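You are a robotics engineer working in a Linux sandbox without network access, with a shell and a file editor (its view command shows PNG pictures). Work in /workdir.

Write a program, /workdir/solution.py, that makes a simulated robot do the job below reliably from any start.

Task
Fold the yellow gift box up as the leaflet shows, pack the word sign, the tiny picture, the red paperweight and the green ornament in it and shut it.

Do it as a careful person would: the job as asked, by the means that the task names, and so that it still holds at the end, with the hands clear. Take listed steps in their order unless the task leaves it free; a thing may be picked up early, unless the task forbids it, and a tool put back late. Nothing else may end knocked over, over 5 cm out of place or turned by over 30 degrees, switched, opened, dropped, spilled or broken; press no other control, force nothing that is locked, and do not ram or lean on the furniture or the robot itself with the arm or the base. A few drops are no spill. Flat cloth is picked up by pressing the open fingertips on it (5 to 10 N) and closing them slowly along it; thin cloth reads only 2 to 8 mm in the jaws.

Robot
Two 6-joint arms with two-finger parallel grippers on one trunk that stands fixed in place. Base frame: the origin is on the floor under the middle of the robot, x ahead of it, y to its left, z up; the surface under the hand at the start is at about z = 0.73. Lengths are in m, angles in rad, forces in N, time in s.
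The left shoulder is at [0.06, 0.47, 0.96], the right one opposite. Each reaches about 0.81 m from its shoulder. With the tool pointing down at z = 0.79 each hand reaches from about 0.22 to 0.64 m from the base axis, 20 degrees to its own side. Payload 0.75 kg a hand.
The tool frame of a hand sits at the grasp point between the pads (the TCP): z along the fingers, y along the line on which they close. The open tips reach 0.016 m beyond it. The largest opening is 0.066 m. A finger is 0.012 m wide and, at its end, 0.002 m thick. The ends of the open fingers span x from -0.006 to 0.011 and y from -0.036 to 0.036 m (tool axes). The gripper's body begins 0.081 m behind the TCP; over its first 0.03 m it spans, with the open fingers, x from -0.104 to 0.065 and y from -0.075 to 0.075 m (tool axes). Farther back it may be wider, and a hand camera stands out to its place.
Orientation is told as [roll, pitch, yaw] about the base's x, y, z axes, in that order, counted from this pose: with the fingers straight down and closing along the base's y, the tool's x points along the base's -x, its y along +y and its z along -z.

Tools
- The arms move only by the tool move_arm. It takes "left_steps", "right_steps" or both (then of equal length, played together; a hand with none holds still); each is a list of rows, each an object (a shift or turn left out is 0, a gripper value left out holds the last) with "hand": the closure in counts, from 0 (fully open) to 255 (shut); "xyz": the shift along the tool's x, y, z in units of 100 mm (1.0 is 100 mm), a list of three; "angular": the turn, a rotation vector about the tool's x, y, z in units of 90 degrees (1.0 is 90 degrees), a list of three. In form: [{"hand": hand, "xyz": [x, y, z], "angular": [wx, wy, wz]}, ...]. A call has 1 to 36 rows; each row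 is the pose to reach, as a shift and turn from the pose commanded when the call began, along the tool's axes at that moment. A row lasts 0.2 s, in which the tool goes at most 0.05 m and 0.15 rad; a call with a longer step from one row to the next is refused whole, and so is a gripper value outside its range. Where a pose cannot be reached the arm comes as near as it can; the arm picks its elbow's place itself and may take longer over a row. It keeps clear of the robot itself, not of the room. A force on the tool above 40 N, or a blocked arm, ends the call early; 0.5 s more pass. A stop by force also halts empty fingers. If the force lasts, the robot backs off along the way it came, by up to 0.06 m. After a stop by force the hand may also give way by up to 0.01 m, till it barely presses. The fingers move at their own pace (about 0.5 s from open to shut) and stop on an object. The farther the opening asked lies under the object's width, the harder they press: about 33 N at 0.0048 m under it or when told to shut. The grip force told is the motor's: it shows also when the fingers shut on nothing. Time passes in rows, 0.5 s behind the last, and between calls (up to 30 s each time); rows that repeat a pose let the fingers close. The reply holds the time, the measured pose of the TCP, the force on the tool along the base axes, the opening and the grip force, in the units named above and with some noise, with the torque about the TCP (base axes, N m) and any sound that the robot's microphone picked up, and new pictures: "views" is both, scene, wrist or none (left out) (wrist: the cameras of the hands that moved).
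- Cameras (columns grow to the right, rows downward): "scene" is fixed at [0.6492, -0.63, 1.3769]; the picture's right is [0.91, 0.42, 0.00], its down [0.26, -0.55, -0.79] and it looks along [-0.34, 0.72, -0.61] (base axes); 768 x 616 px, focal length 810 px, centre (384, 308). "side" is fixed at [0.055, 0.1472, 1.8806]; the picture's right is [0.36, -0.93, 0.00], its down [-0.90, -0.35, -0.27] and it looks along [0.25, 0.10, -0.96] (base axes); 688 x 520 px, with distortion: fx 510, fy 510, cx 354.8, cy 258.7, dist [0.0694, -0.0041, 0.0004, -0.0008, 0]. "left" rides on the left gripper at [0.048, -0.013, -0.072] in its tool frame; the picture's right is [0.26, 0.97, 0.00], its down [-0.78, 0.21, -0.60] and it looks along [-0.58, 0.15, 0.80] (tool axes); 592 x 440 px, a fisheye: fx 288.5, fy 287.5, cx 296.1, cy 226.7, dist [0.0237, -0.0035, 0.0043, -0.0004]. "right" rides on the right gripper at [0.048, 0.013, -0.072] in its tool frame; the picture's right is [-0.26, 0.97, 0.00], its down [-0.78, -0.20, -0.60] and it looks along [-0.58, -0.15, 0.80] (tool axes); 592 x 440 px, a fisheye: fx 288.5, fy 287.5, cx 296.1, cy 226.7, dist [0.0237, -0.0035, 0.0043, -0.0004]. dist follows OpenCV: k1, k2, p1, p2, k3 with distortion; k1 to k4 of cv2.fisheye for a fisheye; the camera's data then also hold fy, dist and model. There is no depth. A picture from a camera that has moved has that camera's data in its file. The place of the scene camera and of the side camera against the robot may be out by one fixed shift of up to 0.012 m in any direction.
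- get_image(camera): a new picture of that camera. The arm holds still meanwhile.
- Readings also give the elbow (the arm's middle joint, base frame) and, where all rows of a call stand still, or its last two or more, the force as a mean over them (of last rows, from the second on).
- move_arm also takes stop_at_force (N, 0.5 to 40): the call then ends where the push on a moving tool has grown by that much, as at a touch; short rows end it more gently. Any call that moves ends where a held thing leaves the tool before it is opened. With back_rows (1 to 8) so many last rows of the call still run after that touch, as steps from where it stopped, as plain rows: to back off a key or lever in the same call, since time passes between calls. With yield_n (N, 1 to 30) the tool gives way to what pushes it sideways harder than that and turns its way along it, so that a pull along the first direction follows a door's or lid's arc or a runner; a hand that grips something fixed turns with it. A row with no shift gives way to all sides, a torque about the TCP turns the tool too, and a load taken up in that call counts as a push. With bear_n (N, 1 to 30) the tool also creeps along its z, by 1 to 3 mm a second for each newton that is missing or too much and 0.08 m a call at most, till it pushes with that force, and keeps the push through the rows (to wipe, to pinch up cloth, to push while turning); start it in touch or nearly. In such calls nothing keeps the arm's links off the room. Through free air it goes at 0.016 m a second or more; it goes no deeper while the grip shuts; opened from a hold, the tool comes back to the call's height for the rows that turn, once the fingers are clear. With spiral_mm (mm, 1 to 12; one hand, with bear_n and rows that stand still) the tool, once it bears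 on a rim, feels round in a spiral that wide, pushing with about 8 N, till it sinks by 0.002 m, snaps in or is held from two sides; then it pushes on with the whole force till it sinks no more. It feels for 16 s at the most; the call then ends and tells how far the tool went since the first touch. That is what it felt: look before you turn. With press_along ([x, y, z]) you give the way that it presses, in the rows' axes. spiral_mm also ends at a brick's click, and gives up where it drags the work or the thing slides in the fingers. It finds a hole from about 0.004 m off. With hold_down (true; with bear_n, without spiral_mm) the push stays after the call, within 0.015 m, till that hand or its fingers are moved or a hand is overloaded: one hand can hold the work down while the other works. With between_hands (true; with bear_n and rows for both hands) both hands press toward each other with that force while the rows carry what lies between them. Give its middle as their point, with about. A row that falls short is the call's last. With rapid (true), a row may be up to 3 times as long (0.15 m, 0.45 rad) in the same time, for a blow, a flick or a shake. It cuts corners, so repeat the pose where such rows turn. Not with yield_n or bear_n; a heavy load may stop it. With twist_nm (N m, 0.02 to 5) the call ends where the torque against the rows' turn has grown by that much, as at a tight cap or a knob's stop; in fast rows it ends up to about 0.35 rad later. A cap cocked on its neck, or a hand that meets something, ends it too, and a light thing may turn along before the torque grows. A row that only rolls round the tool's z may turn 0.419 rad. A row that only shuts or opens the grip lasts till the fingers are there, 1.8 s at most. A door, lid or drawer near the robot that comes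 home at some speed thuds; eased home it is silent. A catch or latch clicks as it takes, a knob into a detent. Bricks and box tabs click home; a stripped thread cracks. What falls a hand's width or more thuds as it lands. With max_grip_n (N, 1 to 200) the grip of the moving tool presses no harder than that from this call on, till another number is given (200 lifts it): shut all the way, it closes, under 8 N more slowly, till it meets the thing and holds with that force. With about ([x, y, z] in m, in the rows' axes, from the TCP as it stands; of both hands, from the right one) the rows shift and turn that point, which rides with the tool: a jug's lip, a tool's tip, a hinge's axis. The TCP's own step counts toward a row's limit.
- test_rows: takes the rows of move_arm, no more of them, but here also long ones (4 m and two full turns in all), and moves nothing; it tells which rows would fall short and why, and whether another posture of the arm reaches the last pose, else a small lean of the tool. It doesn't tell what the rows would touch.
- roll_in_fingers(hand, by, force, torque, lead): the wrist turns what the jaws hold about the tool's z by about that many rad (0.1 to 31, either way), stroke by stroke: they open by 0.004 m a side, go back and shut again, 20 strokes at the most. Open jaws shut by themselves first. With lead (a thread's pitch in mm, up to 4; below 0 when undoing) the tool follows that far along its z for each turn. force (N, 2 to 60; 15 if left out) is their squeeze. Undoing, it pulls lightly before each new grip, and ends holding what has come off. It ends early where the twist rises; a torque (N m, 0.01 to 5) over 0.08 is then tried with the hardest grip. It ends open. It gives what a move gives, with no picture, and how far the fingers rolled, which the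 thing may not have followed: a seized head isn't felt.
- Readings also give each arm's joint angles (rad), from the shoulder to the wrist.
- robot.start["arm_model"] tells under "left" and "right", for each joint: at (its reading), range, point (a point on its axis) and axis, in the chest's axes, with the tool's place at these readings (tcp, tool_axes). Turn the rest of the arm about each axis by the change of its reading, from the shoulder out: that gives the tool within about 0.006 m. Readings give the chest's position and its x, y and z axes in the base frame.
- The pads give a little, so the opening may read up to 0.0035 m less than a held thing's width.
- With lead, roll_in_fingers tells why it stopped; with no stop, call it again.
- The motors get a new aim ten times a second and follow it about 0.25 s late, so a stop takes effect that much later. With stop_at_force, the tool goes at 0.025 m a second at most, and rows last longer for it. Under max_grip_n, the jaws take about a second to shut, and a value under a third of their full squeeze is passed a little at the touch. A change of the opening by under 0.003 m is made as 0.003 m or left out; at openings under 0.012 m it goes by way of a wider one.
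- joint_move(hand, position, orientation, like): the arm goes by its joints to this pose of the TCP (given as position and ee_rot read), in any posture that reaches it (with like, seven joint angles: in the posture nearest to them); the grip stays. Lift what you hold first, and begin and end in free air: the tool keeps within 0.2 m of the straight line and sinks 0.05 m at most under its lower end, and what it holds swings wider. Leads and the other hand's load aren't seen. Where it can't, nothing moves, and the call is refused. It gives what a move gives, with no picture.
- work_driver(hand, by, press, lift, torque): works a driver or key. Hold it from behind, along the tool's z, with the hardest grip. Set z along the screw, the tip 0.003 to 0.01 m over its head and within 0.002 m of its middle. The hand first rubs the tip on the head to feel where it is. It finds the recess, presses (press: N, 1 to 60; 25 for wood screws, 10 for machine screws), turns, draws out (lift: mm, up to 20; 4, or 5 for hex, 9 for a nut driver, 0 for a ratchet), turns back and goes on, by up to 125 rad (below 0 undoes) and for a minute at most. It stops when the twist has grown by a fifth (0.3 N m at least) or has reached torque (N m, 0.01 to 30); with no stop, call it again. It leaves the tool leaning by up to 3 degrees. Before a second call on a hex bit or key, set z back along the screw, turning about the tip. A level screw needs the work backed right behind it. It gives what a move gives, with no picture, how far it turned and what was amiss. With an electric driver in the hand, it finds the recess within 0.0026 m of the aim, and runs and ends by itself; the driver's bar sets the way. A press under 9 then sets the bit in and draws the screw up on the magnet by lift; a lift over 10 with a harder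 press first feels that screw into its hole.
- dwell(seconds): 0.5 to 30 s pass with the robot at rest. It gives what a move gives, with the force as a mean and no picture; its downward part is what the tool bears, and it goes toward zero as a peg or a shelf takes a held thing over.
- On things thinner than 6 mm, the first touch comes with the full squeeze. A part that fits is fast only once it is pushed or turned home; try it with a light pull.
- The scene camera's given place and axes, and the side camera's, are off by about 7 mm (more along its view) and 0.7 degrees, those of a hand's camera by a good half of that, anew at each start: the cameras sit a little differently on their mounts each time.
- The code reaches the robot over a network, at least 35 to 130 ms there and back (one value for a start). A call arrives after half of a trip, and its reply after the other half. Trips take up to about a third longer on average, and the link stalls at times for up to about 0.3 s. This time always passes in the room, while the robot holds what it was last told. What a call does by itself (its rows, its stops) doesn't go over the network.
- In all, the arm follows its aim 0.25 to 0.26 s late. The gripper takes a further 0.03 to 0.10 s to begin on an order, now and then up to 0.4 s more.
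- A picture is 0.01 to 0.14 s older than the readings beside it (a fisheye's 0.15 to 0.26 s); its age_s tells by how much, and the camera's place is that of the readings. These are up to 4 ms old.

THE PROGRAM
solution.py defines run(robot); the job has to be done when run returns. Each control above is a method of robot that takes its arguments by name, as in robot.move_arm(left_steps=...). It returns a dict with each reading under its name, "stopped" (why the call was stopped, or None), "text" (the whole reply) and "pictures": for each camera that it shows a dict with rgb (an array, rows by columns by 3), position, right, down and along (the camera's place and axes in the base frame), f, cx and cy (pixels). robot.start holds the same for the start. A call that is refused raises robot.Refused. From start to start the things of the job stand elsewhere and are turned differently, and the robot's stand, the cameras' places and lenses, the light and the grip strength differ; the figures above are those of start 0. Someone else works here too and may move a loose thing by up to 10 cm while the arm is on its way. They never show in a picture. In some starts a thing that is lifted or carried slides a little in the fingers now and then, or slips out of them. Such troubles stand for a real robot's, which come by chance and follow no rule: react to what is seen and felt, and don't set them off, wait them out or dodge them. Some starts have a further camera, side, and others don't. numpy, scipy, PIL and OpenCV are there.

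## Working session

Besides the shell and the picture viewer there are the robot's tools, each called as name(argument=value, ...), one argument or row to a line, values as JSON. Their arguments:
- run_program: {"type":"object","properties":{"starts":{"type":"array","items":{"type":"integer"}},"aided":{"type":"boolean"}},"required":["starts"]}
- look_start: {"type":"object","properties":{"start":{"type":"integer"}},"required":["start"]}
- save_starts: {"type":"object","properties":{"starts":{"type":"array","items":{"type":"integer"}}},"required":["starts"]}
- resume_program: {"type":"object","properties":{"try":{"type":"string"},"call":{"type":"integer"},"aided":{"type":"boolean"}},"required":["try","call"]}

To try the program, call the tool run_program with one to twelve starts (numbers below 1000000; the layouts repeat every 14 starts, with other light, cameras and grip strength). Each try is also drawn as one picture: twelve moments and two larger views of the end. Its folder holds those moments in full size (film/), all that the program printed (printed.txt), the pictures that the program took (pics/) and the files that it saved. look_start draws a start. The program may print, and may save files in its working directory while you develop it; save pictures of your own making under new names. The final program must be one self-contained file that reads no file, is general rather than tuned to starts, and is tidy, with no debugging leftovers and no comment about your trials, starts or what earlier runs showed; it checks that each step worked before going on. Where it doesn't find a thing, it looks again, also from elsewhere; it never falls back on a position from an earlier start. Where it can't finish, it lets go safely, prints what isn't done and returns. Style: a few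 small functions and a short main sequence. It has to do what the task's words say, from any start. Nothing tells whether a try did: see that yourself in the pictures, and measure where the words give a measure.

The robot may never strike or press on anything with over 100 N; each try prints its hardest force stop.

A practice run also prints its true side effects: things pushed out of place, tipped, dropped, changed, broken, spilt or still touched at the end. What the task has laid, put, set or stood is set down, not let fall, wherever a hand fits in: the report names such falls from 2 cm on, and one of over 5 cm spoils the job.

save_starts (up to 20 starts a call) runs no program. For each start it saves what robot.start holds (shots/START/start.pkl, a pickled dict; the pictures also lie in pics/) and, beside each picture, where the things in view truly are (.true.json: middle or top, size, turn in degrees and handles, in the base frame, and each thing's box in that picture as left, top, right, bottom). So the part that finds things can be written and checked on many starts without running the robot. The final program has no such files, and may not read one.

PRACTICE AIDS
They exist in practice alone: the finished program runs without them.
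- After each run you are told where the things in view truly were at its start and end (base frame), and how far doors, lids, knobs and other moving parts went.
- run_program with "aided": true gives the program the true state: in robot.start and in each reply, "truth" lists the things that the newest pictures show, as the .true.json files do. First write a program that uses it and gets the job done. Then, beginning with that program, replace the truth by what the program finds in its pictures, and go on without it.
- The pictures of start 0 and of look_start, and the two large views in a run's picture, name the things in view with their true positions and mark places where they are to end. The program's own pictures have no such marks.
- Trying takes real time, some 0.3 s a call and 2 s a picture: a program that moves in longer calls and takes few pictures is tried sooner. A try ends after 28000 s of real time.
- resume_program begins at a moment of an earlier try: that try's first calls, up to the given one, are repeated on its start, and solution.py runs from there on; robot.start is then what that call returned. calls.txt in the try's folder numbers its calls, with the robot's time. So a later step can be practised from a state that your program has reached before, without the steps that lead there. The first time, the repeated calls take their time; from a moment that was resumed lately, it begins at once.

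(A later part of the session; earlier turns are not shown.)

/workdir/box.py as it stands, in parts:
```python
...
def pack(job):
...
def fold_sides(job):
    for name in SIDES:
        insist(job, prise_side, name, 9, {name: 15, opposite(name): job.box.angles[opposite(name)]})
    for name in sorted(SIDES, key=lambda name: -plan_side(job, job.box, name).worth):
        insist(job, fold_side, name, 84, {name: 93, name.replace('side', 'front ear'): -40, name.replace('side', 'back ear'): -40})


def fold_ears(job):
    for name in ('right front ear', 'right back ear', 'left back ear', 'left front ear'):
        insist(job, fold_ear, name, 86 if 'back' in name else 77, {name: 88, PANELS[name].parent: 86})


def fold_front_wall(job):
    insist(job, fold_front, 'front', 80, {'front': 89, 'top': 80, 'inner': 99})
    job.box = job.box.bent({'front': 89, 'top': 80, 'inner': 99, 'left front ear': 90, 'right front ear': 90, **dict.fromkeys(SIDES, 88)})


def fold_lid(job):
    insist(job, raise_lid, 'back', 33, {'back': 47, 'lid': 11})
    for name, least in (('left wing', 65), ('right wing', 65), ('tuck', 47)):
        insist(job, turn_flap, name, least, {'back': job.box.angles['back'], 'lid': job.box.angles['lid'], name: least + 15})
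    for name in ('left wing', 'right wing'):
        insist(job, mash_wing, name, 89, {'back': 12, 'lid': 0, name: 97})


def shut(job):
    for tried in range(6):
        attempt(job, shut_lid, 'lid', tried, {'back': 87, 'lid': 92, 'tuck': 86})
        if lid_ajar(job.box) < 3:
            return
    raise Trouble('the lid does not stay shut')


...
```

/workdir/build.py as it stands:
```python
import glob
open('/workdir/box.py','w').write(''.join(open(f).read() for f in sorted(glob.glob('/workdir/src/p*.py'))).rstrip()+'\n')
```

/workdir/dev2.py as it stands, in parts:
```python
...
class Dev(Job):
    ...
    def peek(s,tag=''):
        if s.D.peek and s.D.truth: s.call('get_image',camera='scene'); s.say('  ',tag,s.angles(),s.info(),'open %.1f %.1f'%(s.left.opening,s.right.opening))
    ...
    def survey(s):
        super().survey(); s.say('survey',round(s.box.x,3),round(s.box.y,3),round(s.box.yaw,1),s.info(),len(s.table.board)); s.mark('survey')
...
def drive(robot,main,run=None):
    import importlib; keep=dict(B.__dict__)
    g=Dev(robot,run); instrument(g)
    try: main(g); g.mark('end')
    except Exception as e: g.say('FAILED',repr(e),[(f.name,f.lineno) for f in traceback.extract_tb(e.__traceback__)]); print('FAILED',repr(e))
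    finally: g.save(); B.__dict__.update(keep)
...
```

```bash
cd /workdir; cat src/p6.py src/p9.py
```

```text
# ---------------------------------------------------------------- moving about and looking

# Ways to look at a point: the camera's height, and the hand's tilt, swing and roll.
SURVEY = [(0.25, 5, 0, 0), (0.18, 0, 50, 15), (0.17, 10, -50, -15), (0.16, 0, 0, 25), (0.16, 15, 20, -25), (0.16, 0, -20, 0)]
LOOKS = [(0.22, 5, 0, 0), (0.18, 28, 20, 0), (0.3, 10, -25, 0), (0.3, 20, 25, 0), (0.34, 0, 0, 0)]
Hold = namedtuple('Hold', 'worth arm pose finger hull')


def vantage(arm, target, height, tilt, swing, roll):
    """The tool's pose from which the hand's camera sees the target well."""
    outward = unit((target - arm.shoulder) * (1, 1, 0))
    R = turn(outward, roll) @ lean(turn(Z, swing) @ outward, tilt)
    ray = R @ (-sin(18), 0, cos(18))
    T = pose(target + ray * height / ray[2] - R @ (0.048, 0, -0.072), R)
    wrist = backed(T, 200)[:3, 3] - arm.shoulder
    beyond = max(0, norm(wrist[:2]) - np.sqrt(0.575 ** 2 - wrist[2] ** 2))
    return moved(T, -unit(wrist * (1, 1, 0)) * beyond * 1000)


class Job(Rig):
    """The robot, with what it knows of the box, the table and the gifts, and the hold that it has on the box."""

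    def __init__(self, robot):
        super().__init__(robot)
        self.box, self.table, self.around, self.gifts, self.hold = Box(0.35, 0.1, 0, {}), None, [], {}, None

    def fly(self, arm, T, grip=None, rest=1):
        """Goes to a pose by the joints, in an arch where that keeps the hand clearer of everything."""
        if arm.astray:
            self.regain(arm)
        things = cloud(self.box.standing(), *self.around, *self.other(arm).hull())
        start, end = arm.q + arm.offset, arm.joints(T)
        shares = np.linspace(0, 1, int(max(np.abs(end - start).max() / 0.09, gap(arm.pose, T)[0] / 0.035)) + 2)[1:]
        routes = []
        for height in (0, 40, 80, 130):
            route = [moved(arm.chain(start + (end - start) * t)[0], Z * height * min(1, 4 * t, 4 - 4 * t)) for t in shares]
            hulls, room = arm.sweep(route, arm.opening)
            if hulls is not None:
                room = min(30, room + 20, distance(things, hulls), (hulls[..., 2].min() - TABLE) * 1000)
            routes.append((room - height / 50, route))
        room, route = max(routes, key=lambda option: option[0])
        if 0 <= room < 6:
            raise Trouble('the %s hand has no free way' % arm.name)
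        self.go(arm, *route, step=45, grip=grip, rest=rest)

    def park(self, arm):
        T = pose([0.3, -0.3 * arm.side, 0.98], DOWN)
        if max(gap(arm.pose, T)) > 0.05:
            self.fly(arm, T)

    def descend(self, arm, T, grip, slanting=False):
        """Comes to 5 mm short of a pose, from above or along the fingers."""
        short = [backed(T, mm) if slanting else moved(T, Z * mm) for mm in (75, 20, 5)]
        self.fly(arm, short[0], grip)
        self.go(arm, short[1])
        self.go(arm, short[2], step=5)

    def rise(self, arm, mm=70):
        T = arm.pose
        self.go(arm, T, step=6, rest=0)
        self.go(arm, moved(T, Z * mm), step=20)

    def skim(self, arm, poses, forces, grip, finger):
        """Feels for the table and takes a fingertip through the poses a hair above it. Gives the lift (mm) that this took."""
        self.descend(arm, poses[0], grip)
        self.bear(arm, [moved(poses[0], Z * h) for h in (3, 1, 0, -1)], [-Z * f for f in (0, 0, 1, 2)], finger)
        floor = arm.point(finger)[2]
        for lift in np.arange(-0.8, 3, 0.4):
            self.bear(arm, [moved(poses[0], Z * lift)], [0 * Z])
            if arm.point(finger)[2] > floor + 0.0004:
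                break
        for T, force in zip(poses[1:], forces):
            self.bear(arm, [moved(T, Z * lift)], [force], finger)
            lift += np.clip(1.2 - (arm.point(finger)[2] - floor) * 1000 + (arm.force > 25), -0.7, 1) / 2
        return lift

    def press(self, hold, force, against=0):
        """Presses the base down with a fingertip, and holds against what the other hand will do."""
        self.hold = hold
        self.descend(hold.arm, hold.pose, 0)
        steps = (3, 0, 0), (1, 0, 0), (0, 0.2, 0), (0, 0.5, 0), (0, 0.8, 0), (0, 1, 0), (0, 1, 0.5), (0, 1, 1)
        self.bear(hold.arm, [moved(hold.pose, Z * h) for h, _, _ in steps], [against * u - Z * force * t for _, t, u in steps], hold.finger)

    def clamp(self, arm, T, opening=46):
        """Takes card by its faces."""
        self.descend(arm, T, opening, slanting=True)
        self.go(arm, T, step=3)
        self.go(arm, T, grip=0, rest=3, free=False)
        if not 0.7 < arm.opening < 14:
            raise Trouble('the %s hand missed the card' % arm.name)

    def pinch(self, hold):
        self.hold = hold
        self.clamp(hold.arm, hold.pose)

    def weigh_down(self, force):
        self.bear(self.hold.arm, [self.hold.pose] * 3, [-Z * force * share / 3 for share in (1, 2, 3)])

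    def work(self, arm, poses, forces, finger=TIP):
        """Moves a hand against the forces, while the other one weighs the box down and holds against them."""
        other = self.hold.arm
        orders = {arm: arm.orders(poses, forces, finger),
                  other: other.orders([self.hold.pose] * len(poses), [-force * (1, 1, 0) - Z * 14 for force in forces])}
        self.play({hand: Q + Q[-1:] for hand, Q in orders.items()})

    def withdraw(self, arm):
        """Opens the jaws off any card, draws the hand back along its fingers and parks it."""
        if arm.astray:
            self.regain(arm)
        T = arm.pose
        if T[2, 3] < TABLE + 0.2:
            self.go(arm, T, grip=max(arm.opening + 8, 30) if arm.opening > 0.7 else 0, rest=2, free=False)
            self.go(arm, max(backed(T, 70), moved(T, Z * 70), key=lambda away: arm.sweep([away], 30)[1] > 0))
        self.park(arm)

    def let_go(self):
        """Takes both hands off the box, the one that holds it last."""
        holder, self.hold = self.hold and self.hold.arm, None
        for arm in sorted(self.arms, key=lambda arm: arm is holder):
            self.withdraw(arm)

    def snap(self, arm):
        return View(self.call('get_image', camera=arm.name)['pictures'][arm.name], self.arms, arm)

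    def look(self, arm, target, *way):
        self.fly(arm, vantage(arm, target, *way), OPEN, rest=2)
        return self.snap(arm)

    def overview(self):
        """Views from the fixed cameras."""
        cameras = [name for name in self.robot.start['pictures'] if name not in HANDS]
        return [View(self.call('get_image', camera=name)['pictures'][name], self.arms) for name in cameras]

    def survey(self):
        """Finds the flat blank and what stands around it, and learns the arms' errors from views of it."""
        for _ in range(3):
            self.let_go()
            self.box, views = search(self.box, self.overview(), range(-180, 180, 4)), []
            for arm in self.arms:
                arm.offset, arm.mount = np.zeros((2, 6))
                for way in SURVEY:
                    views.append(self.look(arm, self.box.point(-Y * 30 * arm.side), *way))
                    if len(views) == 1:
                        self.box = search(self.box, views, self.box.yaw + np.arange(-12, 13, 3))
                    radii = (40, 30, 20, 12, 6, 3, 2) if way is SURVEY[0] else (20, 10, 5, 2)
                    self.box, share = calibrate(self.box, views, self.arms[:self.arms.index(arm) + 1], radii)
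                self.park(arm)
            if share > 0.85:
                self.table = Table(views)
                self.around = self.table.tall + self.table.low
                return
        raise Trouble('the flat box is not to be seen')

    def observe(self, expected={}):
        """Looks where the box is now and how far these creases are folded, from more sides if that is in doubt."""
        spot = np.mean([PANELS[name].outline.mean(0) for name in expected or ['base']], 0) / 2
        free = [arm for arm in self.arms if not self.hold or arm is not self.hold.arm]
        views, likely = [], {name: (angle, self.box.angles[name]) for name, angle in expected.items()}
        for arm, way in zip(free * 5, LOOKS):
            try:
                views.append(self.look(arm, self.box.point((*spot, 20)), *way))
            except Trouble:
                continue
            if len(free) > 1:
                self.park(arm)
            if len(views) < 2:
                continue
            guesses = [self.box.bent(expected), self.box][:1 + bool(expected)]
            found = [recognise(guess, views, likely) for guess in guesses]
            if max(certainty(box, views) for box in found) < 0.75:
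                found += [recognise(search(guess, views, guess.yaw + np.arange(-60, 61, 4)), views, likely) for guess in guesses]
            box = max(found, key=lambda box: agreement(box, views))
            if certainty(box, views) > 0.62:
                self.box = box
                return
        raise Trouble('the box is not to be made out')


# ---------------------------------------------------------------- planning

Plan = namedtuple('Plan', 'worth arm choice hold')
# Points about which the flat blank can be turned, and points of its edge that can be pushed, with the way into it.
PIVOTS = [(x, y) for x in (-105, -50, 0, 50, 105) for y in (-90, -45, 0, 45, 90, 150, 210)] + [(-60, -135), (0, -135), (60, -135)]
PUSHES = [(x * s, y, way * (s, 1, 1)) for s in (1, -1) for x, y, way in ((112.5, 190, -X), (82, -138, -X), (50, 273, -Y), (48, -157.4, Y))]


def presses(job, box, arm, spots):
    """The ways for an arm to press the base down at one of the spots."""
    things, outward = cloud(box.standing(), *job.around), -box.local(arm.shoulder) * (1, 1, 0)
    for (rank, spot), tilt, swing, spin in product(enumerate(spots), (10, 25, 40), (0, -35, 35, -70, 70), (0, -45, 45, 90)):
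        R = lean(turn(Z, swing) @ outward, tilt) @ turn(Z, spin)
        T = box.tool((*spot, CARD), R, toe(R))
        hulls, room = arm.sweep([T, moved(T, Z * 75)], 0)
        if room > 3:
            cost = rank + tilt / 15 + abs(swing) / 70 + abs(spin) / 90
            yield Hold(min(room, 25, 2 * distance(things, hulls)) - cost, arm, T, toe(R), hulls[0])


def astride(box, name, spot, into, flip, cant=0):
    """The tool's pose with the fingertips on both faces of a panel at a spot, entered along a direction in the panel."""
    M = folded(box.angles)[name]
    return box.tool(apply(M, (*spot, CARD / 2)), M[:3, :3] @ aim(into, np.cross(into, Z) * flip) @ turn(Y, cant), TIP)


def pinches(job, box, arm, spots, angles, moves=(np.eye(4),)):
    """The ways for an arm to pinch a wall at one of the spots, (wall, x, y), and of the angles, and to make these moves with it."""
    things = cloud(box.standing(('left side', 'right side', 'front', 'top', 'inner', 'left front ear', 'right front ear')), *job.around)
    for (rank, (name, *spot)), angle, flip, cant in product(enumerate(spots), angles, (1, -1), (0, -20, 20, -35, 35, -50, 50)):
        T = astride(box.bent({name: angle}), name, spot, -PANELS[name].way, flip, cant)
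        T = moved(T, box.way(Y * 3.5 * (name == 'front')))
        hulls, room = arm.sweep([backed(T, 60)] + [move @ T for move in moves], 30)
        if room > 3:
            yield Hold(min(room, 25, 2 * distance(things, hulls)) - rank - abs(cant) / 15 - (angle - angles[0]) / 3, arm, T, TIP, hulls[1])


def plan(job, options, holds, spared=()):
    """Picks an arm, one of the options (cost, choice, poses, opening) for it and a hold for the other arm, with most room."""
    things, best = cloud(*job.around, *spared), Plan(0, None, None, None)
    for arm in job.arms:
        ways = []
        for cost, choice, poses, opening in options:
            hulls, room = arm.sweep(poses, opening)
            if room - cost > best.worth:
                ways.append((min(room, 25, 2 * distance(things, hulls)) - cost, choice, hulls))
        other = job.other(arm)
        grips = sorted(holds(other) if ways else [], key=lambda hold: -hold.worth)
        for worth, choice, hulls in sorted(ways, key=lambda way: -way[0])[:12]:
            swept = cloud(*hulls)
            for hold in grips:
                bonus = (worth + hold.worth) / 10
                if min(worth, hold.worth) + bonus <= best.worth:
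                    break
                room = min(worth, hold.worth, distance(swept, hold.hull) - 12)
                if room > 0 and room + bonus > best.worth:
                    best = Plan(room + bonus, arm, choice, hold)
    return best


def route_to(job, goal):
    """Places for the box on its way to a goal, clear of the things on the table."""
    box, routes = job.box, []
    start, change = np.array([box.x, box.y, box.yaw]), np.array([goal.x - box.x, goal.y - box.y, goal.yaw - box.yaw])
    for x, y in product((0, -0.03, 0.03), (0, 0.03, -0.03, 0.06)):
        route = [box.at(*start + change * t + np.array([x, y, 0]) * sin(180 * t)) for t in np.linspace(0, 1, 7)]
        routes.append((min(15, *map(job.table.room_for, route[1:])) - 50 * np.hypot(x, y), route))
    return max(routes, key=lambda option: option[0])[1]


def carry(job, goal):
    """Slides the box towards a goal by a wall, as far as one grip reaches."""
    box, route = job.box, route_to(job, goal)
    spots, angles = [(name, 104 * side_of(name), y) for y in (0, 20, -20) for name in SIDES if box.angles[name] > 60], (88, 96)
    if box.angles['front'] > 75:
        spots, angles = [('front', x, -92) for x in (0, 30, -30)], [90]
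    for last in range(len(route), 1, -1):
        moves = [place.T @ inv(box.T) for place in route[:last]]
        holds = [hold for arm in job.arms for hold in pinches(job, box, arm, spots, angles, moves)]
        if holds:
            break
    else:
        raise Trouble('the box cannot be moved')
    hold = max(holds, key=lambda hold: hold.worth)
    job.pinch(hold)
    job.go(hold.arm, *[moved(move @ hold.pose, Z * 2) for move in moves], moves[-1] @ hold.pose, step=10, free=False)
    job.box = route[last - 1]


def swivelled(box, pivot, degrees):
    place = Frame(box.x, box.y, box.yaw + degrees)
    return box.at(*(box.point((*pivot, 0)) - place.way((*pivot, 0)) / 1000)[:2], place.yaw)


def plan_swivel(job, goal):
    """The way to turn the flat blank about one fingertip, pushing an edge with another, that ends nearest a goal."""
    box = job.box
    routes = [(pivot, [swivelled(box, pivot, a) for a in np.linspace(0, angle, 13)])
              for pivot, angle in product(PIVOTS, np.r_[-50:-5:6, 8:51:6])]
    routes.sort(key=lambda option: norm(np.divide(gap(option[1][-1].T, goal.T), (0.1, 1))))
    for pivot, route in routes:
        if min(map(job.table.room_for, route[::3])) < min(8, job.table.room_for(box) - 3):
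            continue
        options = []
        for (x, y, inward), tilt, spin in product(PUSHES, (30, 20), (0, 90, -90, 180)):
            R, lever = lean(-inward, tilt) @ turn(Z, spin), np.cross((x - pivot[0], y - pivot[1], 0), inward)[2]
            tips = [(box, (x, y, 0) - inward * 12)] + [(place, (x, y, 0) - inward * 2) for place in route]
            poses = [place.tool(tip, R, toe(R)) for place, tip in tips]
            if lever * np.sign(route[-1].yaw - box.yaw) > 120:
                options.append(((30 - tilt) / 2, (route, poses, inward, toe(R)), poses[::4] + poses[-1:], 0))
        found = plan(job, options, lambda arm: presses(job, box, arm, [pivot]))
        if found.worth > 8:
            return found
    raise Trouble('the flat box cannot be turned')


def swivel(job, goal):
    """Turns the flat blank towards a goal. The pushing fingertip trails its hand, so that it cannot dig into the table."""
    _, arm, (route, poses, inward, finger), hold = plan_swivel(job, goal)
    job.press(hold, 10)
    job.skim(arm, poses, [place.way(inward * 2) for place in route], 0, finger)
    job.go(arm, moved(arm.pose, route[-1].way(Z * 3 - inward * 8)), step=4, free=False)
    job.rise(arm)
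    job.box = route[-1]


def settle(job, planner, station, enough=np.inf):
    """Gives a step's plan. Unless the hands have enough room as it is, the box is first brought to a station, or near it."""
    shifts = product((0, -15, 15, -30, 30), (0, 15, -15, 30, -30), (0, 7, -7, 14, -14))
    goals = [(norm((x, y, 2.5 * yaw)), job.box.at(*np.add(station, (x / 1000, y / 1000, yaw)))) for x, y, yaw in shifts]
    goals.sort(key=lambda option: option[0] + 3 * max(0, 15 - job.table.room_for(option[1])))
    goal = next((goal for _, goal in goals[:60] if planner(goal).worth > 8), None)
    for moves in range(5 if goal else 0):
        found, near = planner(job.box), norm(np.divide(gap(job.box.T, goal.T), (0.012, 0.06))) < 1 + moves / 2
        if found.worth > (0 if near else enough):
            return found
        (carry if max(job.box.angles[name] for name in SIDES) > 60 else swivel)(job, goal)
        job.let_go()
        job.observe()
    raise Trouble('there is no place where both hands reach the box')


# ---------------------------------------------------------------- the job

def attempt(job, step, name, tried, expected):
    """Does a step, which should leave the expected angles, and looks what came of it."""
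    try:
        step(job, name, tried)
    except Trouble as trouble:
        print('%s: %s' % (name, trouble))
        job.let_go()
    job.observe(expected)


def insist(job, step, name, least, expected):
    """Repeats a step till the pictures show a crease folded that far."""
    tried = 0
    while job.box.angles[name] < least * (1 - 0.025 * min(tried, 5)):
        if tried == 7:
            raise Trouble('the crease of the %s is not folded' % name)
        attempt(job, step, name, tried, expected)
        tried += 1


def fold_sides(job):
    for name in SIDES:
        insist(job, prise_side, name, 9, {name: 15, opposite(name): job.box.angles[opposite(name)]})
    for name in sorted(SIDES, key=lambda name: -plan_side(job, job.box, name).worth):
        insist(job, fold_side, name, 84, {name: 93, name.replace('side', 'front ear'): -40, name.replace('side', 'back ear'): -40})


def fold_ears(job):
    for name in ('right front ear', 'right back ear', 'left back ear', 'left front ear'):
        insist(job, fold_ear, name, 86 if 'back' in name else 77, {name: 88, PANELS[name].parent: 86})


def fold_front_wall(job):
    insist(job, fold_front, 'front', 80, {'front': 89, 'top': 80, 'inner': 99})
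    job.box = job.box.bent({'front': 89, 'top': 80, 'inner': 99, 'left front ear': 90, 'right front ear': 90, **dict.fromkeys(SIDES, 88)})


def fold_lid(job):
    insist(job, raise_lid, 'back', 33, {'back': 47, 'lid': 11})
    for name, least in (('left wing', 65), ('right wing', 65), ('tuck', 47)):
        insist(job, turn_flap, name, least, {'back': job.box.angles['back'], 'lid': job.box.angles['lid'], name: least + 15})
    for name in ('left wing', 'right wing'):
        insist(job, mash_wing, name, 89, {'back': 12, 'lid': 0, name: 97})


def shut(job):
    for tried in range(6):
        attempt(job, shut_lid, 'lid', tried, {'back': 87, 'lid': 92, 'tuck': 86})
        if lid_ajar(job.box) < 3:
            return
    raise Trouble('the lid does not stay shut')


def run(robot):
    job, steps = Job(robot), [Job.survey, fold_sides, fold_ears, fold_front_wall, fold_lid, pack, shut]
    try:
        while steps:
            steps[0](job)
            steps.pop(0)
    except Trouble as trouble:
        print('Not done: %s (%s).' % (', '.join(step.__name__.replace('_', ' ') for step in steps), trouble))
        with suppress(Trouble):
            job.let_go()
```

```bash
cd /workdir; cat src/p7.py
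```

```text
# ---------------------------------------------------------------- folding the walls

# Places of the box (x, y, yaw) at which both arms can do a step.
STATIONS = {'sides': (0.345, 0.11, -60), 'ears': (0.36, 0.14, -28), 'left front ear': (0.42, 0.165, -24),
            'front': (0.358, 0.078, -22), 'lid': (0.328, 0.13, -18), 'pack': (0.315, 0.08, -42)}
# A fingertip's way (y, z) from under the front wall till that stands.
STAND = [(-178, 7), (-151, 7), (-148, 13), (-142, 21), (-135, 29), (-127, 36), (-118, 42), (-108, 46), (-99, 44), (-93, 36), (-87, 28),
         (-80, 23), (-74, 22), (-74, 22)]
# The leading fingertip's way while it rolls the inner wall over and down: y, z, opening, tilt, push, press.
ROLL = [(-140, 42, 60, 12, 0, 0), (-122, 51, 60, 12, 0, 0), (-106, 60, 60, 12, 1, 0), (-91, 66, 60, 12, 2, 0), (-77, 68, 60, 12, 3, 0),
        (-65, 68, 60, 12, 3, 1), (-55, 64, 60, 12, 3, 2), (-47, 57, 60, 12, 3, 4), (-42, 49, 60, 12, 2, 5), (-41, 42, 54, 12, 1, 6),
        (-41, 36, 46, 12, 0, 7), (-42, 30, 40, 12, 0, 6), (-44, 24, 33, 10, 0, 6), (-44, 18, 33, 6, 0, 5), (-43, 13, 33, 2, 0, 4),
        (-43, 8, 33, 0, 0, 4)]
# The same for an inner wall that is already bent over: the trailing finger first brings the front wall upright.
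REROLL = [(-62, 62, 66, 28, 0, 0), (-47, 58, 66, 28, 0, 0), (-31, 55, 66, 28, 2, 0), (-15, 54, 66, 28, 4, 0), (-25, 47, 54, 27, 5, 0),
          (-34, 41, 43, 25, 5, 2), (-41, 35, 34, 21, 5, 5), (-42, 29, 30, 16, 4, 6), (-43, 23, 30, 11, 3, 6), (-43, 18, 30, 6, 3, 5),
          (-43, 13, 30, 2, 2, 4), (-43, 8, 30, 0, 1, 4)]


def opposite(name):
    return SIDES[1 - SIDES.index(name)]


def prise_stroke(box, name, y, R, angles, radius=210.5):
    """The poses that take the far edge of the blank up round a side's crease, and the way out to that edge in each."""
    far = Flap(opposite(name), y)
    far.crease = Flap(name, y).crease
    return [box.tool(far.under(a, radius), R, fingertip(R, -far.inward, 56)) for a in angles], [box.way(far.out(a)) for a in angles]


def plan_prise(job, box, name):
    plans, way = [], PANELS[name].way
    slants = list(product((30, 40, 15), (0, -25, 25))) if box.angles[opposite(name)] > 6 else [(7, 0)]
    for y in (0, -25, 25, -50, 50):
        options = []
        for (tilt, swing), flip in product(slants, (1, -1)):
            R = turn(Z, swing) @ lean(way, tilt, Y * flip)
            options.append((abs(swing) / 8 + abs(y) / 25, (y, R, tilt > 20), prise_stroke(box, name, y, R, (0, 13, 26, 40))[0], 56))
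        plans.append(plan(job, options, lambda arm: presses(job, box, arm, [(102 * side_of(name), y)])))
        if plans[-1].worth > 20:
            break
    return max(plans, key=lambda found: found.worth)


def prise_side(job, name, tried):
    """Holds a side down and opens the rest of the blank like a book, so that the side stays a little up afterwards.

    The far edge is taken up by a fingertip that pushes on it: by friction, or from below if it is off the table.
    """
    _, arm, (y, R, below), hold = settle(job, lambda box: plan_prise(job, box, name), STATIONS['sides'], 17)
    push, finger = 2 if below else (5.5, 7, 4.5)[tried % 3], fingertip(R, -PANELS[name].way, 56)
    angles = np.r_[[0] * 7, 0:3:0.3, 3:12, 12:24:1.5, 24:41:2]
    poses, ways = prise_stroke(job.box, name, y, R, angles, 210.5 - 5 * below)
    seating = np.r_[1.5, 3, 6, 6, 4, 2, 1, [0] * len(angles)]
    forces = [Z * (min(a, 0.8) - press) - way * push for a, way, press in zip(angles, ways, seating)]
    job.press(hold, 20, against=ways[0] * push * 0.5)
    nearing = [moved(poses[0], ways[0] * mm) for mm in np.r_[np.linspace(8 + 5 * below, 0, 4), 0, 0]]
    lift = job.skim(arm, nearing, [forces[7] * share for share in (0, 0, 0.2, 0.6, 1)], 56, finger)
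    poses = [moved(T, Z * (lift - 1)) for T in poses]
    job.bear(arm, poses, forces, finger)
    job.wait(8)
    job.bear(arm, poses[:17:-2], forces[:17:-2], finger)
    job.go(arm, moved(arm.pose, ways[0] * 18), step=5, rest=0)
    job.rise(arm, 50)
    job.let_go()


def side_stroke(box, flap, R, first=0, last=155):
    """The poses and forces that push a side wall far over, and the fingertip that does it."""
    angles, finger = np.r_[7, 7, 12:135:10, 137:last + 1:4.5], fingertip(R, -flap.inward, 36)
    angles = angles[angles > first - 25]
    tips = [np.maximum(flap.under(a, flap.length) - flap.out(max(a, 72)) * min(10, 5 + a / 12), (-np.inf, -np.inf, 2.5)) for a in angles]
    forces = [flap.out(a + 90) * np.interp(a, (0, 80, 130, 152), (0, 4, 5, 10)) + flap.inward * np.interp(a, (30, 80), (4, 0)) for a in angles]
    return [box.tool(tip, R, finger) for tip in tips], [box.way(force) * (a > first) for a, force in zip(angles, forces)], finger


def plan_side(job, box, name):
    plans = []
    for end in (1, -1):
        options = []
        for y, tilt, swing, flip in product((10, 30), (12, 24, 36), (0, -25, 25), (1, -1)):
            flap = Flap(name, y * end)
            R = turn(Z, swing) @ lean(flap.inward, tilt, Y * flip)
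            poses = side_stroke(box, flap, R)[0]
            options.append((y / 20 + tilt / 12 + abs(swing) / 8, (flap, R), poses[::4] + poses[-1:], 36))
        spots = [(x * side_of(name), y * end) for y in (0, -20) for x in (-10, -35)]
        plans.append(plan(job, options, lambda arm: presses(job, box, arm, spots)))
    return max(plans, key=lambda found: found.worth)


def fold_side(job, name, tried):
    """Gets a finger under a side wall and holds it far over, so that it springs back to upright."""
    _, arm, (flap, R), hold = settle(job, lambda box: plan_side(job, box, name), STATIONS['sides'], 17)
    poses, forces, finger = side_stroke(job.box, flap, R, job.box.angles[name] - 10, 155 + 5 * tried)
    outward = job.box.way(-flap.inward)
    start = moved(poses[0], outward * 9)
    job.press(hold, 22, against=outward * 4)
    job.descend(arm, start, 36, slanting=True)
    job.go(arm, start, step=3, free=False)
    job.bear(arm, [blend(start, poses[0], 0.5), poses[0]] + poses[:-5], [0 * Z, forces[0] / 3] + forces[:-5], finger)
    for T, force in zip(poses[-5:], forces[-5:]):
        if arm.force < 27:
            job.bear(arm, [T], [force], finger)
    job.wait(20)
    job.go(arm, *[moved(arm.pose, outward * mm + Z * h) for mm, h in ((30, 10), (40, 70))], step=10)
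    job.let_go()


def ear_stroke(box, name, R, last=145):
    """The poses and forces that push an ear far round, low down."""
    side, first = PANELS[name].parent, box.angles[name]
    angles = np.r_[first, first, first, np.linspace(first, last, 16)]
    places = [folded({side: min(90, box.angles[side] + 4), name: a})[name] for a in angles]
    tips = np.array([apply(M, (97 * side_of(name), 101 * PANELS[name].way[1], -3)) for M in places])
    tips[:3] += np.outer((1, 0.65, 0.3), 34 * PANELS[side].way if first < 0 else -21 * places[0][:3, 2])
    return [box.tool(tip, R, TIP) for tip in tips], [box.way(M[:3, 2]) * max(a - max(first, 0), 0) / 80 for M, a in zip(places, angles)]


def plan_ear(job, box, name):
    s, end, options = side_of(name), PANELS[name].way[1], []
    for swing, tilt, spin in product((0, -20, 20, -35), (40, 30, 50), (0, 180)):
        R = lean(turn(Z, swing * s * end) @ Y * -end, tilt) @ turn(Z, spin)
        poses = ear_stroke(box, name, R)[0]
        options.append((abs(tilt - 40) / 5 + abs(swing) / 5, R, poses[::6] + poses[-1:], 0))
    spots = [(x * s, y * end) for x, y in ((0, -20), (-35, -20), (0, -45), (-35, -45), (0, 10))]
    return plan(job, options, lambda arm: presses(job, box, arm, spots))


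def fold_ear(job, name, tried):
    _, arm, R, hold = settle(job, lambda box: plan_ear(job, box, name), STATIONS.get(name, STATIONS['ears']))
    job.press(hold, 18)
    poses, forces = ear_stroke(job.box, name, R, min(145 + 9 * tried, 165))
    job.descend(arm, poses[0], 0, slanting=True)
    job.go(arm, poses[0], step=3)
    job.bear(arm, poses, forces)
    job.wait(15)
    job.go(arm, *poses[-2:-9:-1], step=8, rest=0)
    job.rise(arm, 50)
    job.let_go()


def stand_stroke(box, R):
    return [box.tool((-30, y, z), R, toe(R)) for y, z in STAND]


def roll_stroke(box, x, flip):
    """The stages of rolling the inner wall over, and their poses."""
    stages = REROLL if box.angles['top'] + box.angles['inner'] > 55 else ROLL
    axes = [lean(Y, tilt, X * flip) for _, _, _, tilt, _, _ in stages]
    return stages, [box.tool((x, y, z), R, fingertip(R, Y, opening)) for (y, z, opening, *_), R in zip(stages, axes)]


def squeezing(box, x, flip, y, tilt):
    return box.tool((x, y, 8), lean(Y, tilt, X * flip), TIP)


def plan_front(job, box):
    options = []
    for x, flip, swing in product((-15, 0, 12), (1, -1), (20, 35, 0)):
        R = lean(turn(Z, swing) @ Y, 45)
        stand, roll = stand_stroke(box, R), roll_stroke(box, x, flip)[1]
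        poses = stand[::3] + [blend(stand[-1], roll[0], 0.5)] + roll[::3] + [squeezing(box, x, flip, -62, -4)]
        options.append((abs(swing - 20) / 10 + (x + 15) / 8, (x, R, flip), poses, 60))
    spots = [('left side', -110, y) for y in (20, 30, 10)]
    return plan(job, options, lambda arm: pinches(job, box, arm, spots, [87], [np.eye(4), box.tipped(230, 6)]))


def stand_front(job, arm, R):
    """Tips the box to get a finger under the front wall, and holds that wall upright so that its crease sets."""
    box, hold, poses = job.box, job.hold, stand_stroke(job.box, R)
    job.go(hold.arm, box.tipped(230, 6) @ hold.pose, step=5, free=False)
    job.descend(arm, poses[0], 0, slanting=True)
    job.go(arm, *poses[:2], step=5, free=False)
    job.go(hold.arm, hold.pose, step=5, free=False)
    job.weigh_down(14)
    job.work(arm, poses[2:], [box.way(Y * np.interp(y, (-150, -100, -73), (0, 2, 6.5))) for y, _ in STAND[2:]], toe(R))
    job.wait(20)
    back = [moved(poses[-1], box.way(-Y * mm)) for mm in (0, 5, 12, 22, 34, 55, 75)]
    job.work(arm, back, [box.way(Y * f) for f in (6, 4, 2, 1, 0, 0, 0)], toe(R))
    job.go(arm, moved(back[-1], Z * 60))


def latch_front(job, arm, x, flip):
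    """Rolls the inner wall over and down, squeezes it against the front wall and rocks it till its tabs click."""
    box, (stages, poses), job.heard = job.box, roll_stroke(job.box, x, flip), ''
    job.descend(arm, poses[0], stages[0][2])
    for T, (_, _, arm.grip, _, push, press) in zip(poses, stages):
        job.work(arm, [T], [box.way(Y * push - Z * press)])
    arm.grip = 0
    job.work(arm, [squeezing(box, x, flip, y, 0) for y in (-59, -61, -62, -62)], [0 * Z] * 4)
    for tilt in (12, -2, 12, -2, 15, -4, 15, 0):
        if 'click' not in job.heard:
            job.work(arm, [squeezing(box, x, flip, -65, tilt)] * 3, [0 * Z] * 3)
    job.work(arm, [squeezing(box, x, flip, -66, 0)] * 3, [0 * Z] * 3)
    job.go(arm, arm.pose, grip=OPEN, rest=4, free=False)
    job.rise(arm, 60)


def fold_front(job, name, tried):
    _, arm, (x, R, flip), hold = settle(job, lambda box: plan_front(job, box), STATIONS['front'])
    job.pinch(hold)
    if job.box.angles['front'] < 35:
        stand_front(job, arm, R)
    else:
        job.weigh_down(14)
    job.observe({'front': 53, 'top': job.box.angles['top'], 'inner': job.box.angles['inner']})
    if job.box.angles['front'] < 35:
        raise Trouble('the front wall did not come up')
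    latch_front(job, arm, x, flip)
    job.let_go()
```

```bash
cd /workdir; cat src/p8.py
```

```text
# ---------------------------------------------------------------- folding the lid

def front_pinches(job, box, moves=(np.eye(4),)):
    return lambda arm: pinches(job, box, arm, [('front', x, -92) for x in (30, 0, 55)], [90], moves)


def secure(job, planner, station):
    """Holds the box by its front wall at a station and looks again. Gives the other arm and what was chosen for it."""
    found = settle(job, planner, STATIONS[station])
    job.pinch(found.hold)
    job.weigh_down(12)
    job.observe({name: job.box.angles[name] for name in ('back', 'lid')})
    return found.arm, found.choice


def raise_stroke(box, R):
    arc = [(-125, 135, 3.5), (-98, 135, 3.5)] + [(-98 + a / 12, 135 - a / 10, a) for a in range(9, 109, 9)]
    return [box.tool((x, 70.6 + r * cos(a), r * sin(a)), R, toe(R)) for x, r, a in arc]


def plan_raise(job, box):
    options = []
    for swing, tilt, spin in product((-30, -50, -70), (45, 35), (0, 180)):
        R = lean(turn(Z, swing) @ X, tilt) @ turn(Z, spin)
        poses = raise_stroke(box, R)
        options.append((abs(swing + 30) / 10 + (45 - tilt) / 3 + spin / 90, R, poses[::3] + poses[-1:], 0))
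    return plan(job, options, front_pinches(job, box, [np.eye(4), box.tipped(-72, 17)]))


def raise_lid(job, name, tried):
    """Tips the box to get a finger under the lid, and swings the lid and the back wall up."""
    _, arm, R, hold = settle(job, lambda box: plan_raise(job, box), STATIONS['lid'])
    poses = raise_stroke(job.box, R)
    job.pinch(hold)
    job.go(hold.arm, job.box.tipped(-72, 17) @ hold.pose, step=5, free=False)
    job.descend(arm, poses[0], 0, slanting=True)
    job.go(arm, *poses[:2], step=5, free=False)
    job.go(hold.arm, hold.pose, step=5, free=False)
    job.weigh_down(12)
    job.go(arm, *poses[2:], free=False)
    job.wait(10)
    job.go(arm, *poses[-2:-7:-1], rest=0)
    job.go(arm, backed(poses[-6], 80))
    job.let_go()


def flap_stroke(box, name, cant, flip, lower):
    """The poses that turn a pinched flap of the lid over, while the lid is lowered by some degrees."""
    s = side_of(name)
    spot, into = ((103 * s, 210), (-s * sin(cant), -cos(cant), 0)) if s else ((0, 257), (sin(cant), -cos(cant), 0))
    return [astride(box.bent({name: a, 'back': box.angles['back'] - lower * min(a, 60) / 60}), name, spot, into, flip)
            for a in np.linspace(box.angles[name], 145 if s else 104, 16)]


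def plan_flap(job, box, name):
    options, cants = [], (0, 20, -20, 35) if name == 'tuck' else (30, 25, 35, 20, 45)
    for choice in product(cants, (1, -1), (0, -15, 15, 30)):
        poses = flap_stroke(box, name, *choice)
        options.append((abs(choice[0] - cants[0]) / 5 + abs(choice[2]) / 5, choice, [backed(poses[0], 60)] + poses[::3], 20))
    return plan(job, options, front_pinches(job, box))


def turn_flap(job, name, tried):
    arm, choice = secure(job, lambda box: plan_flap(job, box, name), 'lid')
    poses = flap_stroke(job.box, name, *choice)
    job.clamp(arm, poses[0], OPEN)
    job.go(arm, *poses[1:], free=False)
    job.wait(10)
    job.go(arm, *poses[-2:8:-1], free=False)
    job.let_go()


def mash_stroke(box, name, R, last=157):
    """The poses and forces that press the lid down by a standing wing's edge and then fold that wing far over."""
    flap, first, poses, forces = Flap(name, 190), box.angles[name], [], []
    steps = [(1, first, 25, 0), (1, first, 8, 0)] + [(share, first, 0, 1) for share in np.linspace(1, 0, 5)] + [(0, first, 0, 4)]
    steps += [(0, a, 0, np.interp(a, (100, 125, 160), (8, 3, 0))) for a in np.linspace(first, last, 13)]
    for share, a, lift, press in steps:
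        slope = max(148 - a, 0)
        radius = flap.length - 9 * cos(slope)
        tip = flap.under(a, radius) - flap.out(a + 90) * 9 * sin(slope) + Z * lift
        poses.append(box.tool(apply(folded({crease: share * box.angles[crease] for crease in ('back', 'lid')})['lid'], tip), R, toe(R)))
        forces.append(box.way(flap.out(a + 90) * min(150, 5 * (a - first)) / radius - flap.out(a) * press))
    return poses, forces


def plan_mash(job, box, name):
    options = []
    for tilt, swing, spin in product((38, 30), (0, 30, -30), (0, 90, -90, 180)):
        R = lean(turn(Z, swing) @ PANELS[name].way, tilt) @ turn(Z, spin)
        options.append((abs(tilt - 38) / 4 + abs(swing) / 8, R, mash_stroke(box, name, R)[0][::4], 0))
    return plan(job, options, front_pinches(job, box))


def mash_wing(job, name, tried):
    """Sharpens a wing's crease against the table, so that the wing clears the side wall."""
    arm, R = secure(job, lambda box: plan_mash(job, box, name), 'lid')
    poses, forces = mash_stroke(job.box, name, R, min(157 + 4 * tried, 168))
    job.descend(arm, poses[0], 0)
    job.bear(arm, poses, forces, toe(R))
    job.wait(10)
    job.go(arm, *poses[-3:7:-2], moved(poses[8], Z * 90), step=10)
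    job.let_go()


# ---------------------------------------------------------------- packing

def gripping(place, spin, pitch, roll, opening):
    """The tool's pose for a gift that stands at a place."""
    height = place.floor + 8 + max(0, opening / 2 * abs(sin(roll)) - 2)
    aside = turn(Z, spin) @ Y * -10 * sin(roll)
    return place.tool(aside + Z * height, turn(Z, spin) @ turn(X, roll) @ turn(Y, pitch) @ DOWN, TIP - Z * 5)


def clearance(T, opening, points):
    """How far (mm) the points stay outside the fingers; below zero if they are in the way."""
    x, y, z = (apply(inv(T), points) * 1000 - TIP).T
    up = np.clip(-z / 64, 0, 1)
    return np.max([np.abs(x) - 6 - 21 * up, np.abs(y) - opening / 2 - 2 - 26 * up, opening / 2 - np.abs(y), z], 0).min()


def plan_pack(job, name):
    """The arm, if any, its poses for taking a gift and for setting it down, and the gift's place in the box."""
    gift, box, best = GIFTS[name], job.box, (0, None, None, None, None)
    slot = Place(*box.point((*gift.slot, 0))[:2], box.yaw, CARD)
    things = cloud(box.standing(), *job.table.tall, *[place.solid(GIFTS[other]) for other, place in job.gifts.items() if other != name])

    def grips(arm, place, pitch, rolls, opening):
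        for spin, roll in product(range(0, 360, 180 if gift.length > gift.width else np.clip(gift.symmetry, 30, 90)), rolls):
            T = gripping(place, spin, pitch, roll, opening)
            hulls, room = arm.sweep([T, moved(T, Z * 60)], opening)
            if room > 0:
                room = min(room, 20, 3 * distance(things, hulls), 12 + 1.5 * clearance(T, opening, things.data)) - abs(roll) / 3
            yield room, T

    for arm, pitch in product(job.arms, (0, 10, -10, 20, -20, 30, -30)):
        take, put = (max(options, key=lambda option: option[0]) for options in (
            grips(arm, job.gifts[name], pitch, (0, 8, -8, 14, -14, 19, -19), min(gift.width + 22, OPEN)),
            grips(arm, slot, pitch, (0, 6, -6, 12, -12), gift.width + 7)))
        worth = min(take[0], put[0]) + (take[0] + put[0]) / 10 - abs(pitch) / 8 - 12 * (arm is job.left)
        if worth > best[0]:
            best = worth, arm, take[1], put[1], slot
    return best[1:]


def draw_nearer(job, name):
    """Drags a gift a little way towards the right shoulder, with a fingertip on its nearer end."""
    gift, place, arm = GIFTS[name], job.gifts[name], job.right
    ends = [place.point((s * (gift.length - gift.width) / 2, 0, place.floor + gift.height)) for s in (1, -1)]
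    end = min(ends, key=lambda end: norm(end - arm.shoulder))
    outward = unit((end - arm.shoulder) * (1, 1, 0))
    R = lean(outward, 45)
    T = pose(end + (outward * 4 - R @ toe(R)) / 1000, R)
    job.press(Hold(0, arm, T, toe(R), None), 6)
    job.bear(arm, [moved(T, -outward * mm) for mm in range(0, 48, 4)], [-Z * 6 - outward * 2] * 12, toe(R))
    job.let_go()
    job.gifts[name] = Place(*(place.point((0, 0, 0)) - outward * 0.025)[:2])


def find_gift(job, name, near):
    """Looks for a gift around a place; if it is not there, more widely and from elsewhere."""
    gift, arm = GIFTS[name], job.right
    job.park(job.left)
    for reach, way in zip((40, 130, 130, 220, 220), ((0.15, 20, 0, 0), (0.22, 15, 0, 0), (0.18, 25, 35, 0), (0.3, 10, -25, 0), (0.3, 20, 25, 0))):
        place = spot_gift(job.look(arm, near.point((0, 0, 20)), *way), gift, near, reach)
        if reach > 40 and place.score > 0.25:
            place = spot_gift(job.look(arm, place.point((0, 0, 20)), 0.15, *way[1:]), gift, place, 40)
        if place.score > 0.32:
            job.gifts[name] = place
            return
    raise Trouble('the %s is not to be seen' % name)


def is_packed(job, name):
    """Whether a gift stands in the box, clear of where the lid's flaps come."""
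    points = job.box.local(job.gifts[name].solid(GIFTS[name]))
    return (np.abs(points[:, :2] - (0, 3)) < (71, 59)).all()


def move_gift(job, name):
    """Takes a gift, after a last look from just above it, and sets it down in the box."""
    gift, place = GIFTS[name], job.gifts[name]
    arm, take, put, slot = plan_pack(job, name)
    if not arm:
        return draw_nearer(job, name)
    job.park(job.other(arm))
    job.fly(arm, moved(take, Z * 65), gift.width + 22, rest=2)
    seen = spot_gift(job.snap(arm), gift, place, 20)
    if seen.score < 0.25 or gap(seen.T, place.T)[0] > 0.008:
        return
    job.go(arm, moved(take, Z * 20), moved(take, Z * 5), step=10)
    job.go(arm, take, step=3)
    job.go(arm, take, grip=0, rest=3, free=False)
    high, job.slipped = [moved(T, Z * (52 - foot.floor)) for T, foot in ((take, place), (put, slot))], False
    try:
        route = [arm.chain(q)[0] for q in np.linspace(*map(arm.joints, high), 9)]
        for T in [moved(T, Z * 1000 * (height - T[2, 3])) for T, height in zip(route, np.linspace(*high, 9)[:, 2, 3])]:
            if job.slipped or arm.opening < gift.width / 2:
                return
            job.go(arm, T, step=20, rest=0, free=False)
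            job.gifts[name] = Place(*T[:2, 3])
        job.go(arm, moved(put, Z * 20))
        job.go(arm, moved(put, Z), step=5)
        job.gifts[name] = slot
    finally:
        job.go(arm, moved(arm.pose, -Z), grip=gift.width + 9, rest=2, free=False)
        job.rise(arm, 80)


def pack(job):
    settle(job, lambda box: Plan(20, None, None, None), STATIONS['pack'])
    for name in GIFTS:
        find_gift(job, name, Place(*job.table.board.mean(0)[:2]))
    for name in list(GIFTS) * 2:
        for tried in range(9):
            find_gift(job, name, job.gifts[name])
            if is_packed(job, name):
                break
            if tried == 8:
                raise Trouble('the %s is not in the box' % name)
            move_gift(job, name)
    job.around = job.table.tall
    job.let_go()
    job.observe()


# ---------------------------------------------------------------- shutting

# The stages of tucking in: the lid's angle ajar, the opening, the tilt, the press, and the share of the push that is kept.
TUCK = ([(19, opening, 0, 1, 1) for opening in (60, 54, 49, 45, 41, 41)] + [(ajar, 41, 19 - ajar, 2, 1) for ajar in (15.5, 12, 9, 9)]
        + [(9, 46, 9, 3, 0.6), (9, 53, 7, 3, 0.3), (9, 60, 2, 3, 0), (8, OPEN, -6, 3, 0)])


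def swing_strokes(box, R):
    """The poses that get a fingertip behind the lid's left edge, swing the lid up and over, and bring it half down."""
    def on_lid(slope, x, off):
        back = min(slope - box.angles['lid'], 88)
        return apply(folded({'back': back, 'lid': slope - back})['lid'], (x, np.interp(box.angles['lid'], (15, 45), (215, 177)), -off))

    first = box.angles['back'] + box.angles['lid']
    over = [on_lid(a, np.interp(a, (20, 60, 88, 108), (-78, -68, -68, -43)), np.interp(a, (20, 88, 95), (14, 8, 0)))
            for a in np.linspace(first + 8, max(123, first + 8), 14)]
    under = [on_lid(first, x, 25) * (1, 1, first > 20) for x in np.linspace(-110, over[0][0] - 3, 5)]
    return [[box.tool(tip, R, toe(R)) for tip in part] for part in (under, over, np.linspace(over[-1], (-43, 15, 76), 8))]


def plan_swing(job, box):
    options = []
    for swing, tilt, spin in product((-20, -40, 0), (45, 35), (0, 180)):
        R = lean(turn(Z, swing) @ X, tilt) @ turn(Z, spin)
        options.append((abs(swing + 20) / 10 + (45 - tilt) / 3 + spin / 90, R, sum(swing_strokes(box, R), [])[::-2], 0))
    found = plan(job, options, lambda arm: [hold for hold in pinches(job, box, arm, [('front', 52, -97)], [90])
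                                            if -0.7 < box.way(X) @ hold.pose[:3, 2] < -0.5])
    return found._replace(worth=min(found.worth, plan_tuck(job, box).worth))


def swing_lid(job):
    """Swings the lid over. The hand at the front wall leaves before the lid reaches it; the other one stays on the lid."""
    arm, R = secure(job, lambda box: plan_swing(job, box), 'pack')
    box, (_, holder, grip, _, _), (under, over, down) = job.box, job.hold, swing_strokes(job.box, R)
    if box.angles['back'] + box.angles['lid'] > 20:
        job.descend(arm, under[0], 0)
        job.go(arm, under[-1], step=8)
    else:
        job.skim(arm, under, [0 * Z] * len(under), 0, toe(R))
    job.go(arm, *over, step=12, free=False)
    job.wait(10)
    job.go(holder, grip, step=3, free=False)
    job.go(holder, grip, grip=20, rest=3, free=False)
    job.go(holder, backed(grip, 20), moved(backed(grip, 40), box.way((70, -20, 30))))
    job.go(arm, *down, step=8, free=False)
    job.box, job.hold = box.bent({'back': 89, 'lid': 62}), None


def straddle(box, x, cant, ajar, opening, tilt):
    """The tool's pose with one fingertip on the lid, which is some degrees ajar, and the other one before its tuck."""
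    R = lean(Y, tilt, X) @ turn(Y, cant)
    return box.tool((x, 70.6 - 86 * cos(ajar), 43.5 + 86 * sin(ajar)), R, fingertip(R, Y, opening))


def plan_tuck(job, box):
    def props(arm):
        for tilt, swing, spin in product((35, 45), (0, 30, 50), (0, 180)):
            R = lean(turn(Z, swing) @ -Y, tilt) @ turn(Z, spin)
            T = box.tool((30, 81, 28), R, toe(R))
            hulls, room = arm.sweep([T, moved(T, box.way(Y * 15 + Z * 75))], 0)
            if room > 3 and arm is job.left:
                yield Hold(min(room, 25) - swing / 10 - (tilt - 35) / 5, arm, T, toe(R), hulls[0])

    return plan(job, [(abs(x - 35) / 15 + abs(cant - 15) / 5, (x, cant), [straddle(box, x, cant, *stage[:3]) for stage in TUCK[::-2]], OPEN)
                      for x, cant in product((35, 20), (0, 10, 20))], props)


def tuck_in(job):
    """One finger lowers the lid and the other one bends the tuck back past the front wall, while the back wall is propped.

    The tuck is bent no farther than it must be, as it is its spring that keeps the lid shut.
    """
    _, arm, choice, (_, other, prop, tip, _) = plan_tuck(job, job.box)
    job.fly(arm, moved(straddle(job.box, *choice, 19, OPEN, 0), Z * 75), OPEN, rest=2)
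    before, box = job.box, track(job.box, [job.snap(arm)], ['lid'])
    job.box, prop, top = box, box.T @ inv(before.T) @ prop, straddle(box, *choice, 19, OPEN, 0)
    job.go(arm, moved(top, Z * 30))
    job.go(arm, top, step=5, free=False)
    job.rise(other)
    behind = moved(prop, box.way(Y * 15))
    job.descend(other, behind, 0)
    job.go(other, behind, prop, step=5, free=False)
    push, stay = Strut(arm, TIP, box.way(Y)), Strut(other, tip, box.way(-Y))
    for ajar, arm.grip, tilt, press, share in TUCK:
        push.force, stay.force = push.force * share, stay.force * share
        job.play({arm: push.orders(straddle(box, *choice, ajar, arm.grip, tilt), -Z * press), other: stay.orders(prop)})
        push.learn()
        stay.learn()
    poses = [straddle(box, *choice, ajar, OPEN, -6) for ajar in (6, 4, 2, 1, 0, 0, 0)]
    job.bear(arm, poses, [-Z * f for f in (4, 5, 6, 8, 10, 12, 12)], fingertip(top[:3, :3], box.way(Y), OPEN))
    job.wait(25)
    job.go(other, behind, step=8, free=False)
    job.rise(other)
    job.park(other)
    job.rise(arm)


def lid_ajar(box):
    return 180 - box.angles['back'] - box.angles['lid']


def shut_lid(job, name, tried):
    """Shuts the lid, or only presses it home if its tuck is already in."""
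    if lid_ajar(job.box) < 12:
        R = lean(Y, 15)
        job.press(Hold(0, job.right, job.box.tool((10, -42, 42), R, toe(R)), toe(R), None), 14)
        job.wait(25)
    else:
        swing_lid(job)
        tuck_in(job)
    job.let_go()
    job.wait(20)
```

```bash
cd /workdir; df -h /workdir | tail -1; free -g | head -2; du -sh runs; python3 build.py; cat > solution.py <<'E'
import sys; sys.path.insert(0,'/workdir')
from dev2 import *
def main(g):
    g.survey(); B.fold_sides(g); B.fold_ears(g); B.fold_front_wall(g); B.fold_lid(g); B.pack(g); B.shut(g); g.peek('end')
def run(robot): drive(robot,main)
E
cp solution.py full_dev.py; cat lg.py
```

```text
/dev/vda        252G  4.6G   77G   6% /
               total        used        free      shared  buff/cache   available
Mem:               3           0           3           0           0           3
3.1G	runs
"""Compact view of logs: lg.py run starts [from-step]"""
import sys,re
run=sys.argv[1]
for k in sys.argv[2].split(','):
    print('--- start',k); out=''; on=len(sys.argv)<4
    for l in open('runs/%s_start%s/log.txt'%(run,k)):
        l=l.rstrip()
        if not on and sys.argv[3] in l and l.startswith('=='): on=True
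        if not on: continue
        m=re.match(r'== (.*): call (\d+)',l)
        if m:
            n=m.group(1).strip(); n=re.sub(r'(left|right) (front |back )?(\w)\w+$',lambda x:(x.group(1)[0]+(x.group(2) or ' ')[0].strip()+x.group(3)).upper(),n)
            out+=(' ' if n in('carry','swivel','stand_front','latch_front','swing_lid','tuck_in') else '\n')+'%s@%s'%(n,m.group(2)); continue
        if l.startswith('  seen'):
            m=re.match(r'  seen (\S+) (\S+) (\S+) (\(.*?\))? ?(.*?) ?views (\d+) cert (\S+)',l); out+=' [%s%s c%s]'%(m.group(5),' v'+m.group(6) if m.group(6)!='2' else '',m.group(7)[2:])
        elif l.startswith('  settle'): out+=' w'+''.join(l.split()[1:3])[:3]
        elif l.startswith('   held'): out+=' held('+' '.join(x for x in re.findall(r'[A-Z]+-?\d+',l) if int(re.search(r'-?\d+',x).group())>100 or x.startswith(('FW9','FW8','TK','LID','BW')) and abs(int(re.search(r'-?\d+',x).group()))>3)+')'
        elif 'PRINT' in l: pass
        elif 'TROUBLE' in l: out+=' !!'+l[10:75]
        else: out+=' '+l.strip()[:(110 if 'stopped' in l else 170)]
    print(out.strip())
```

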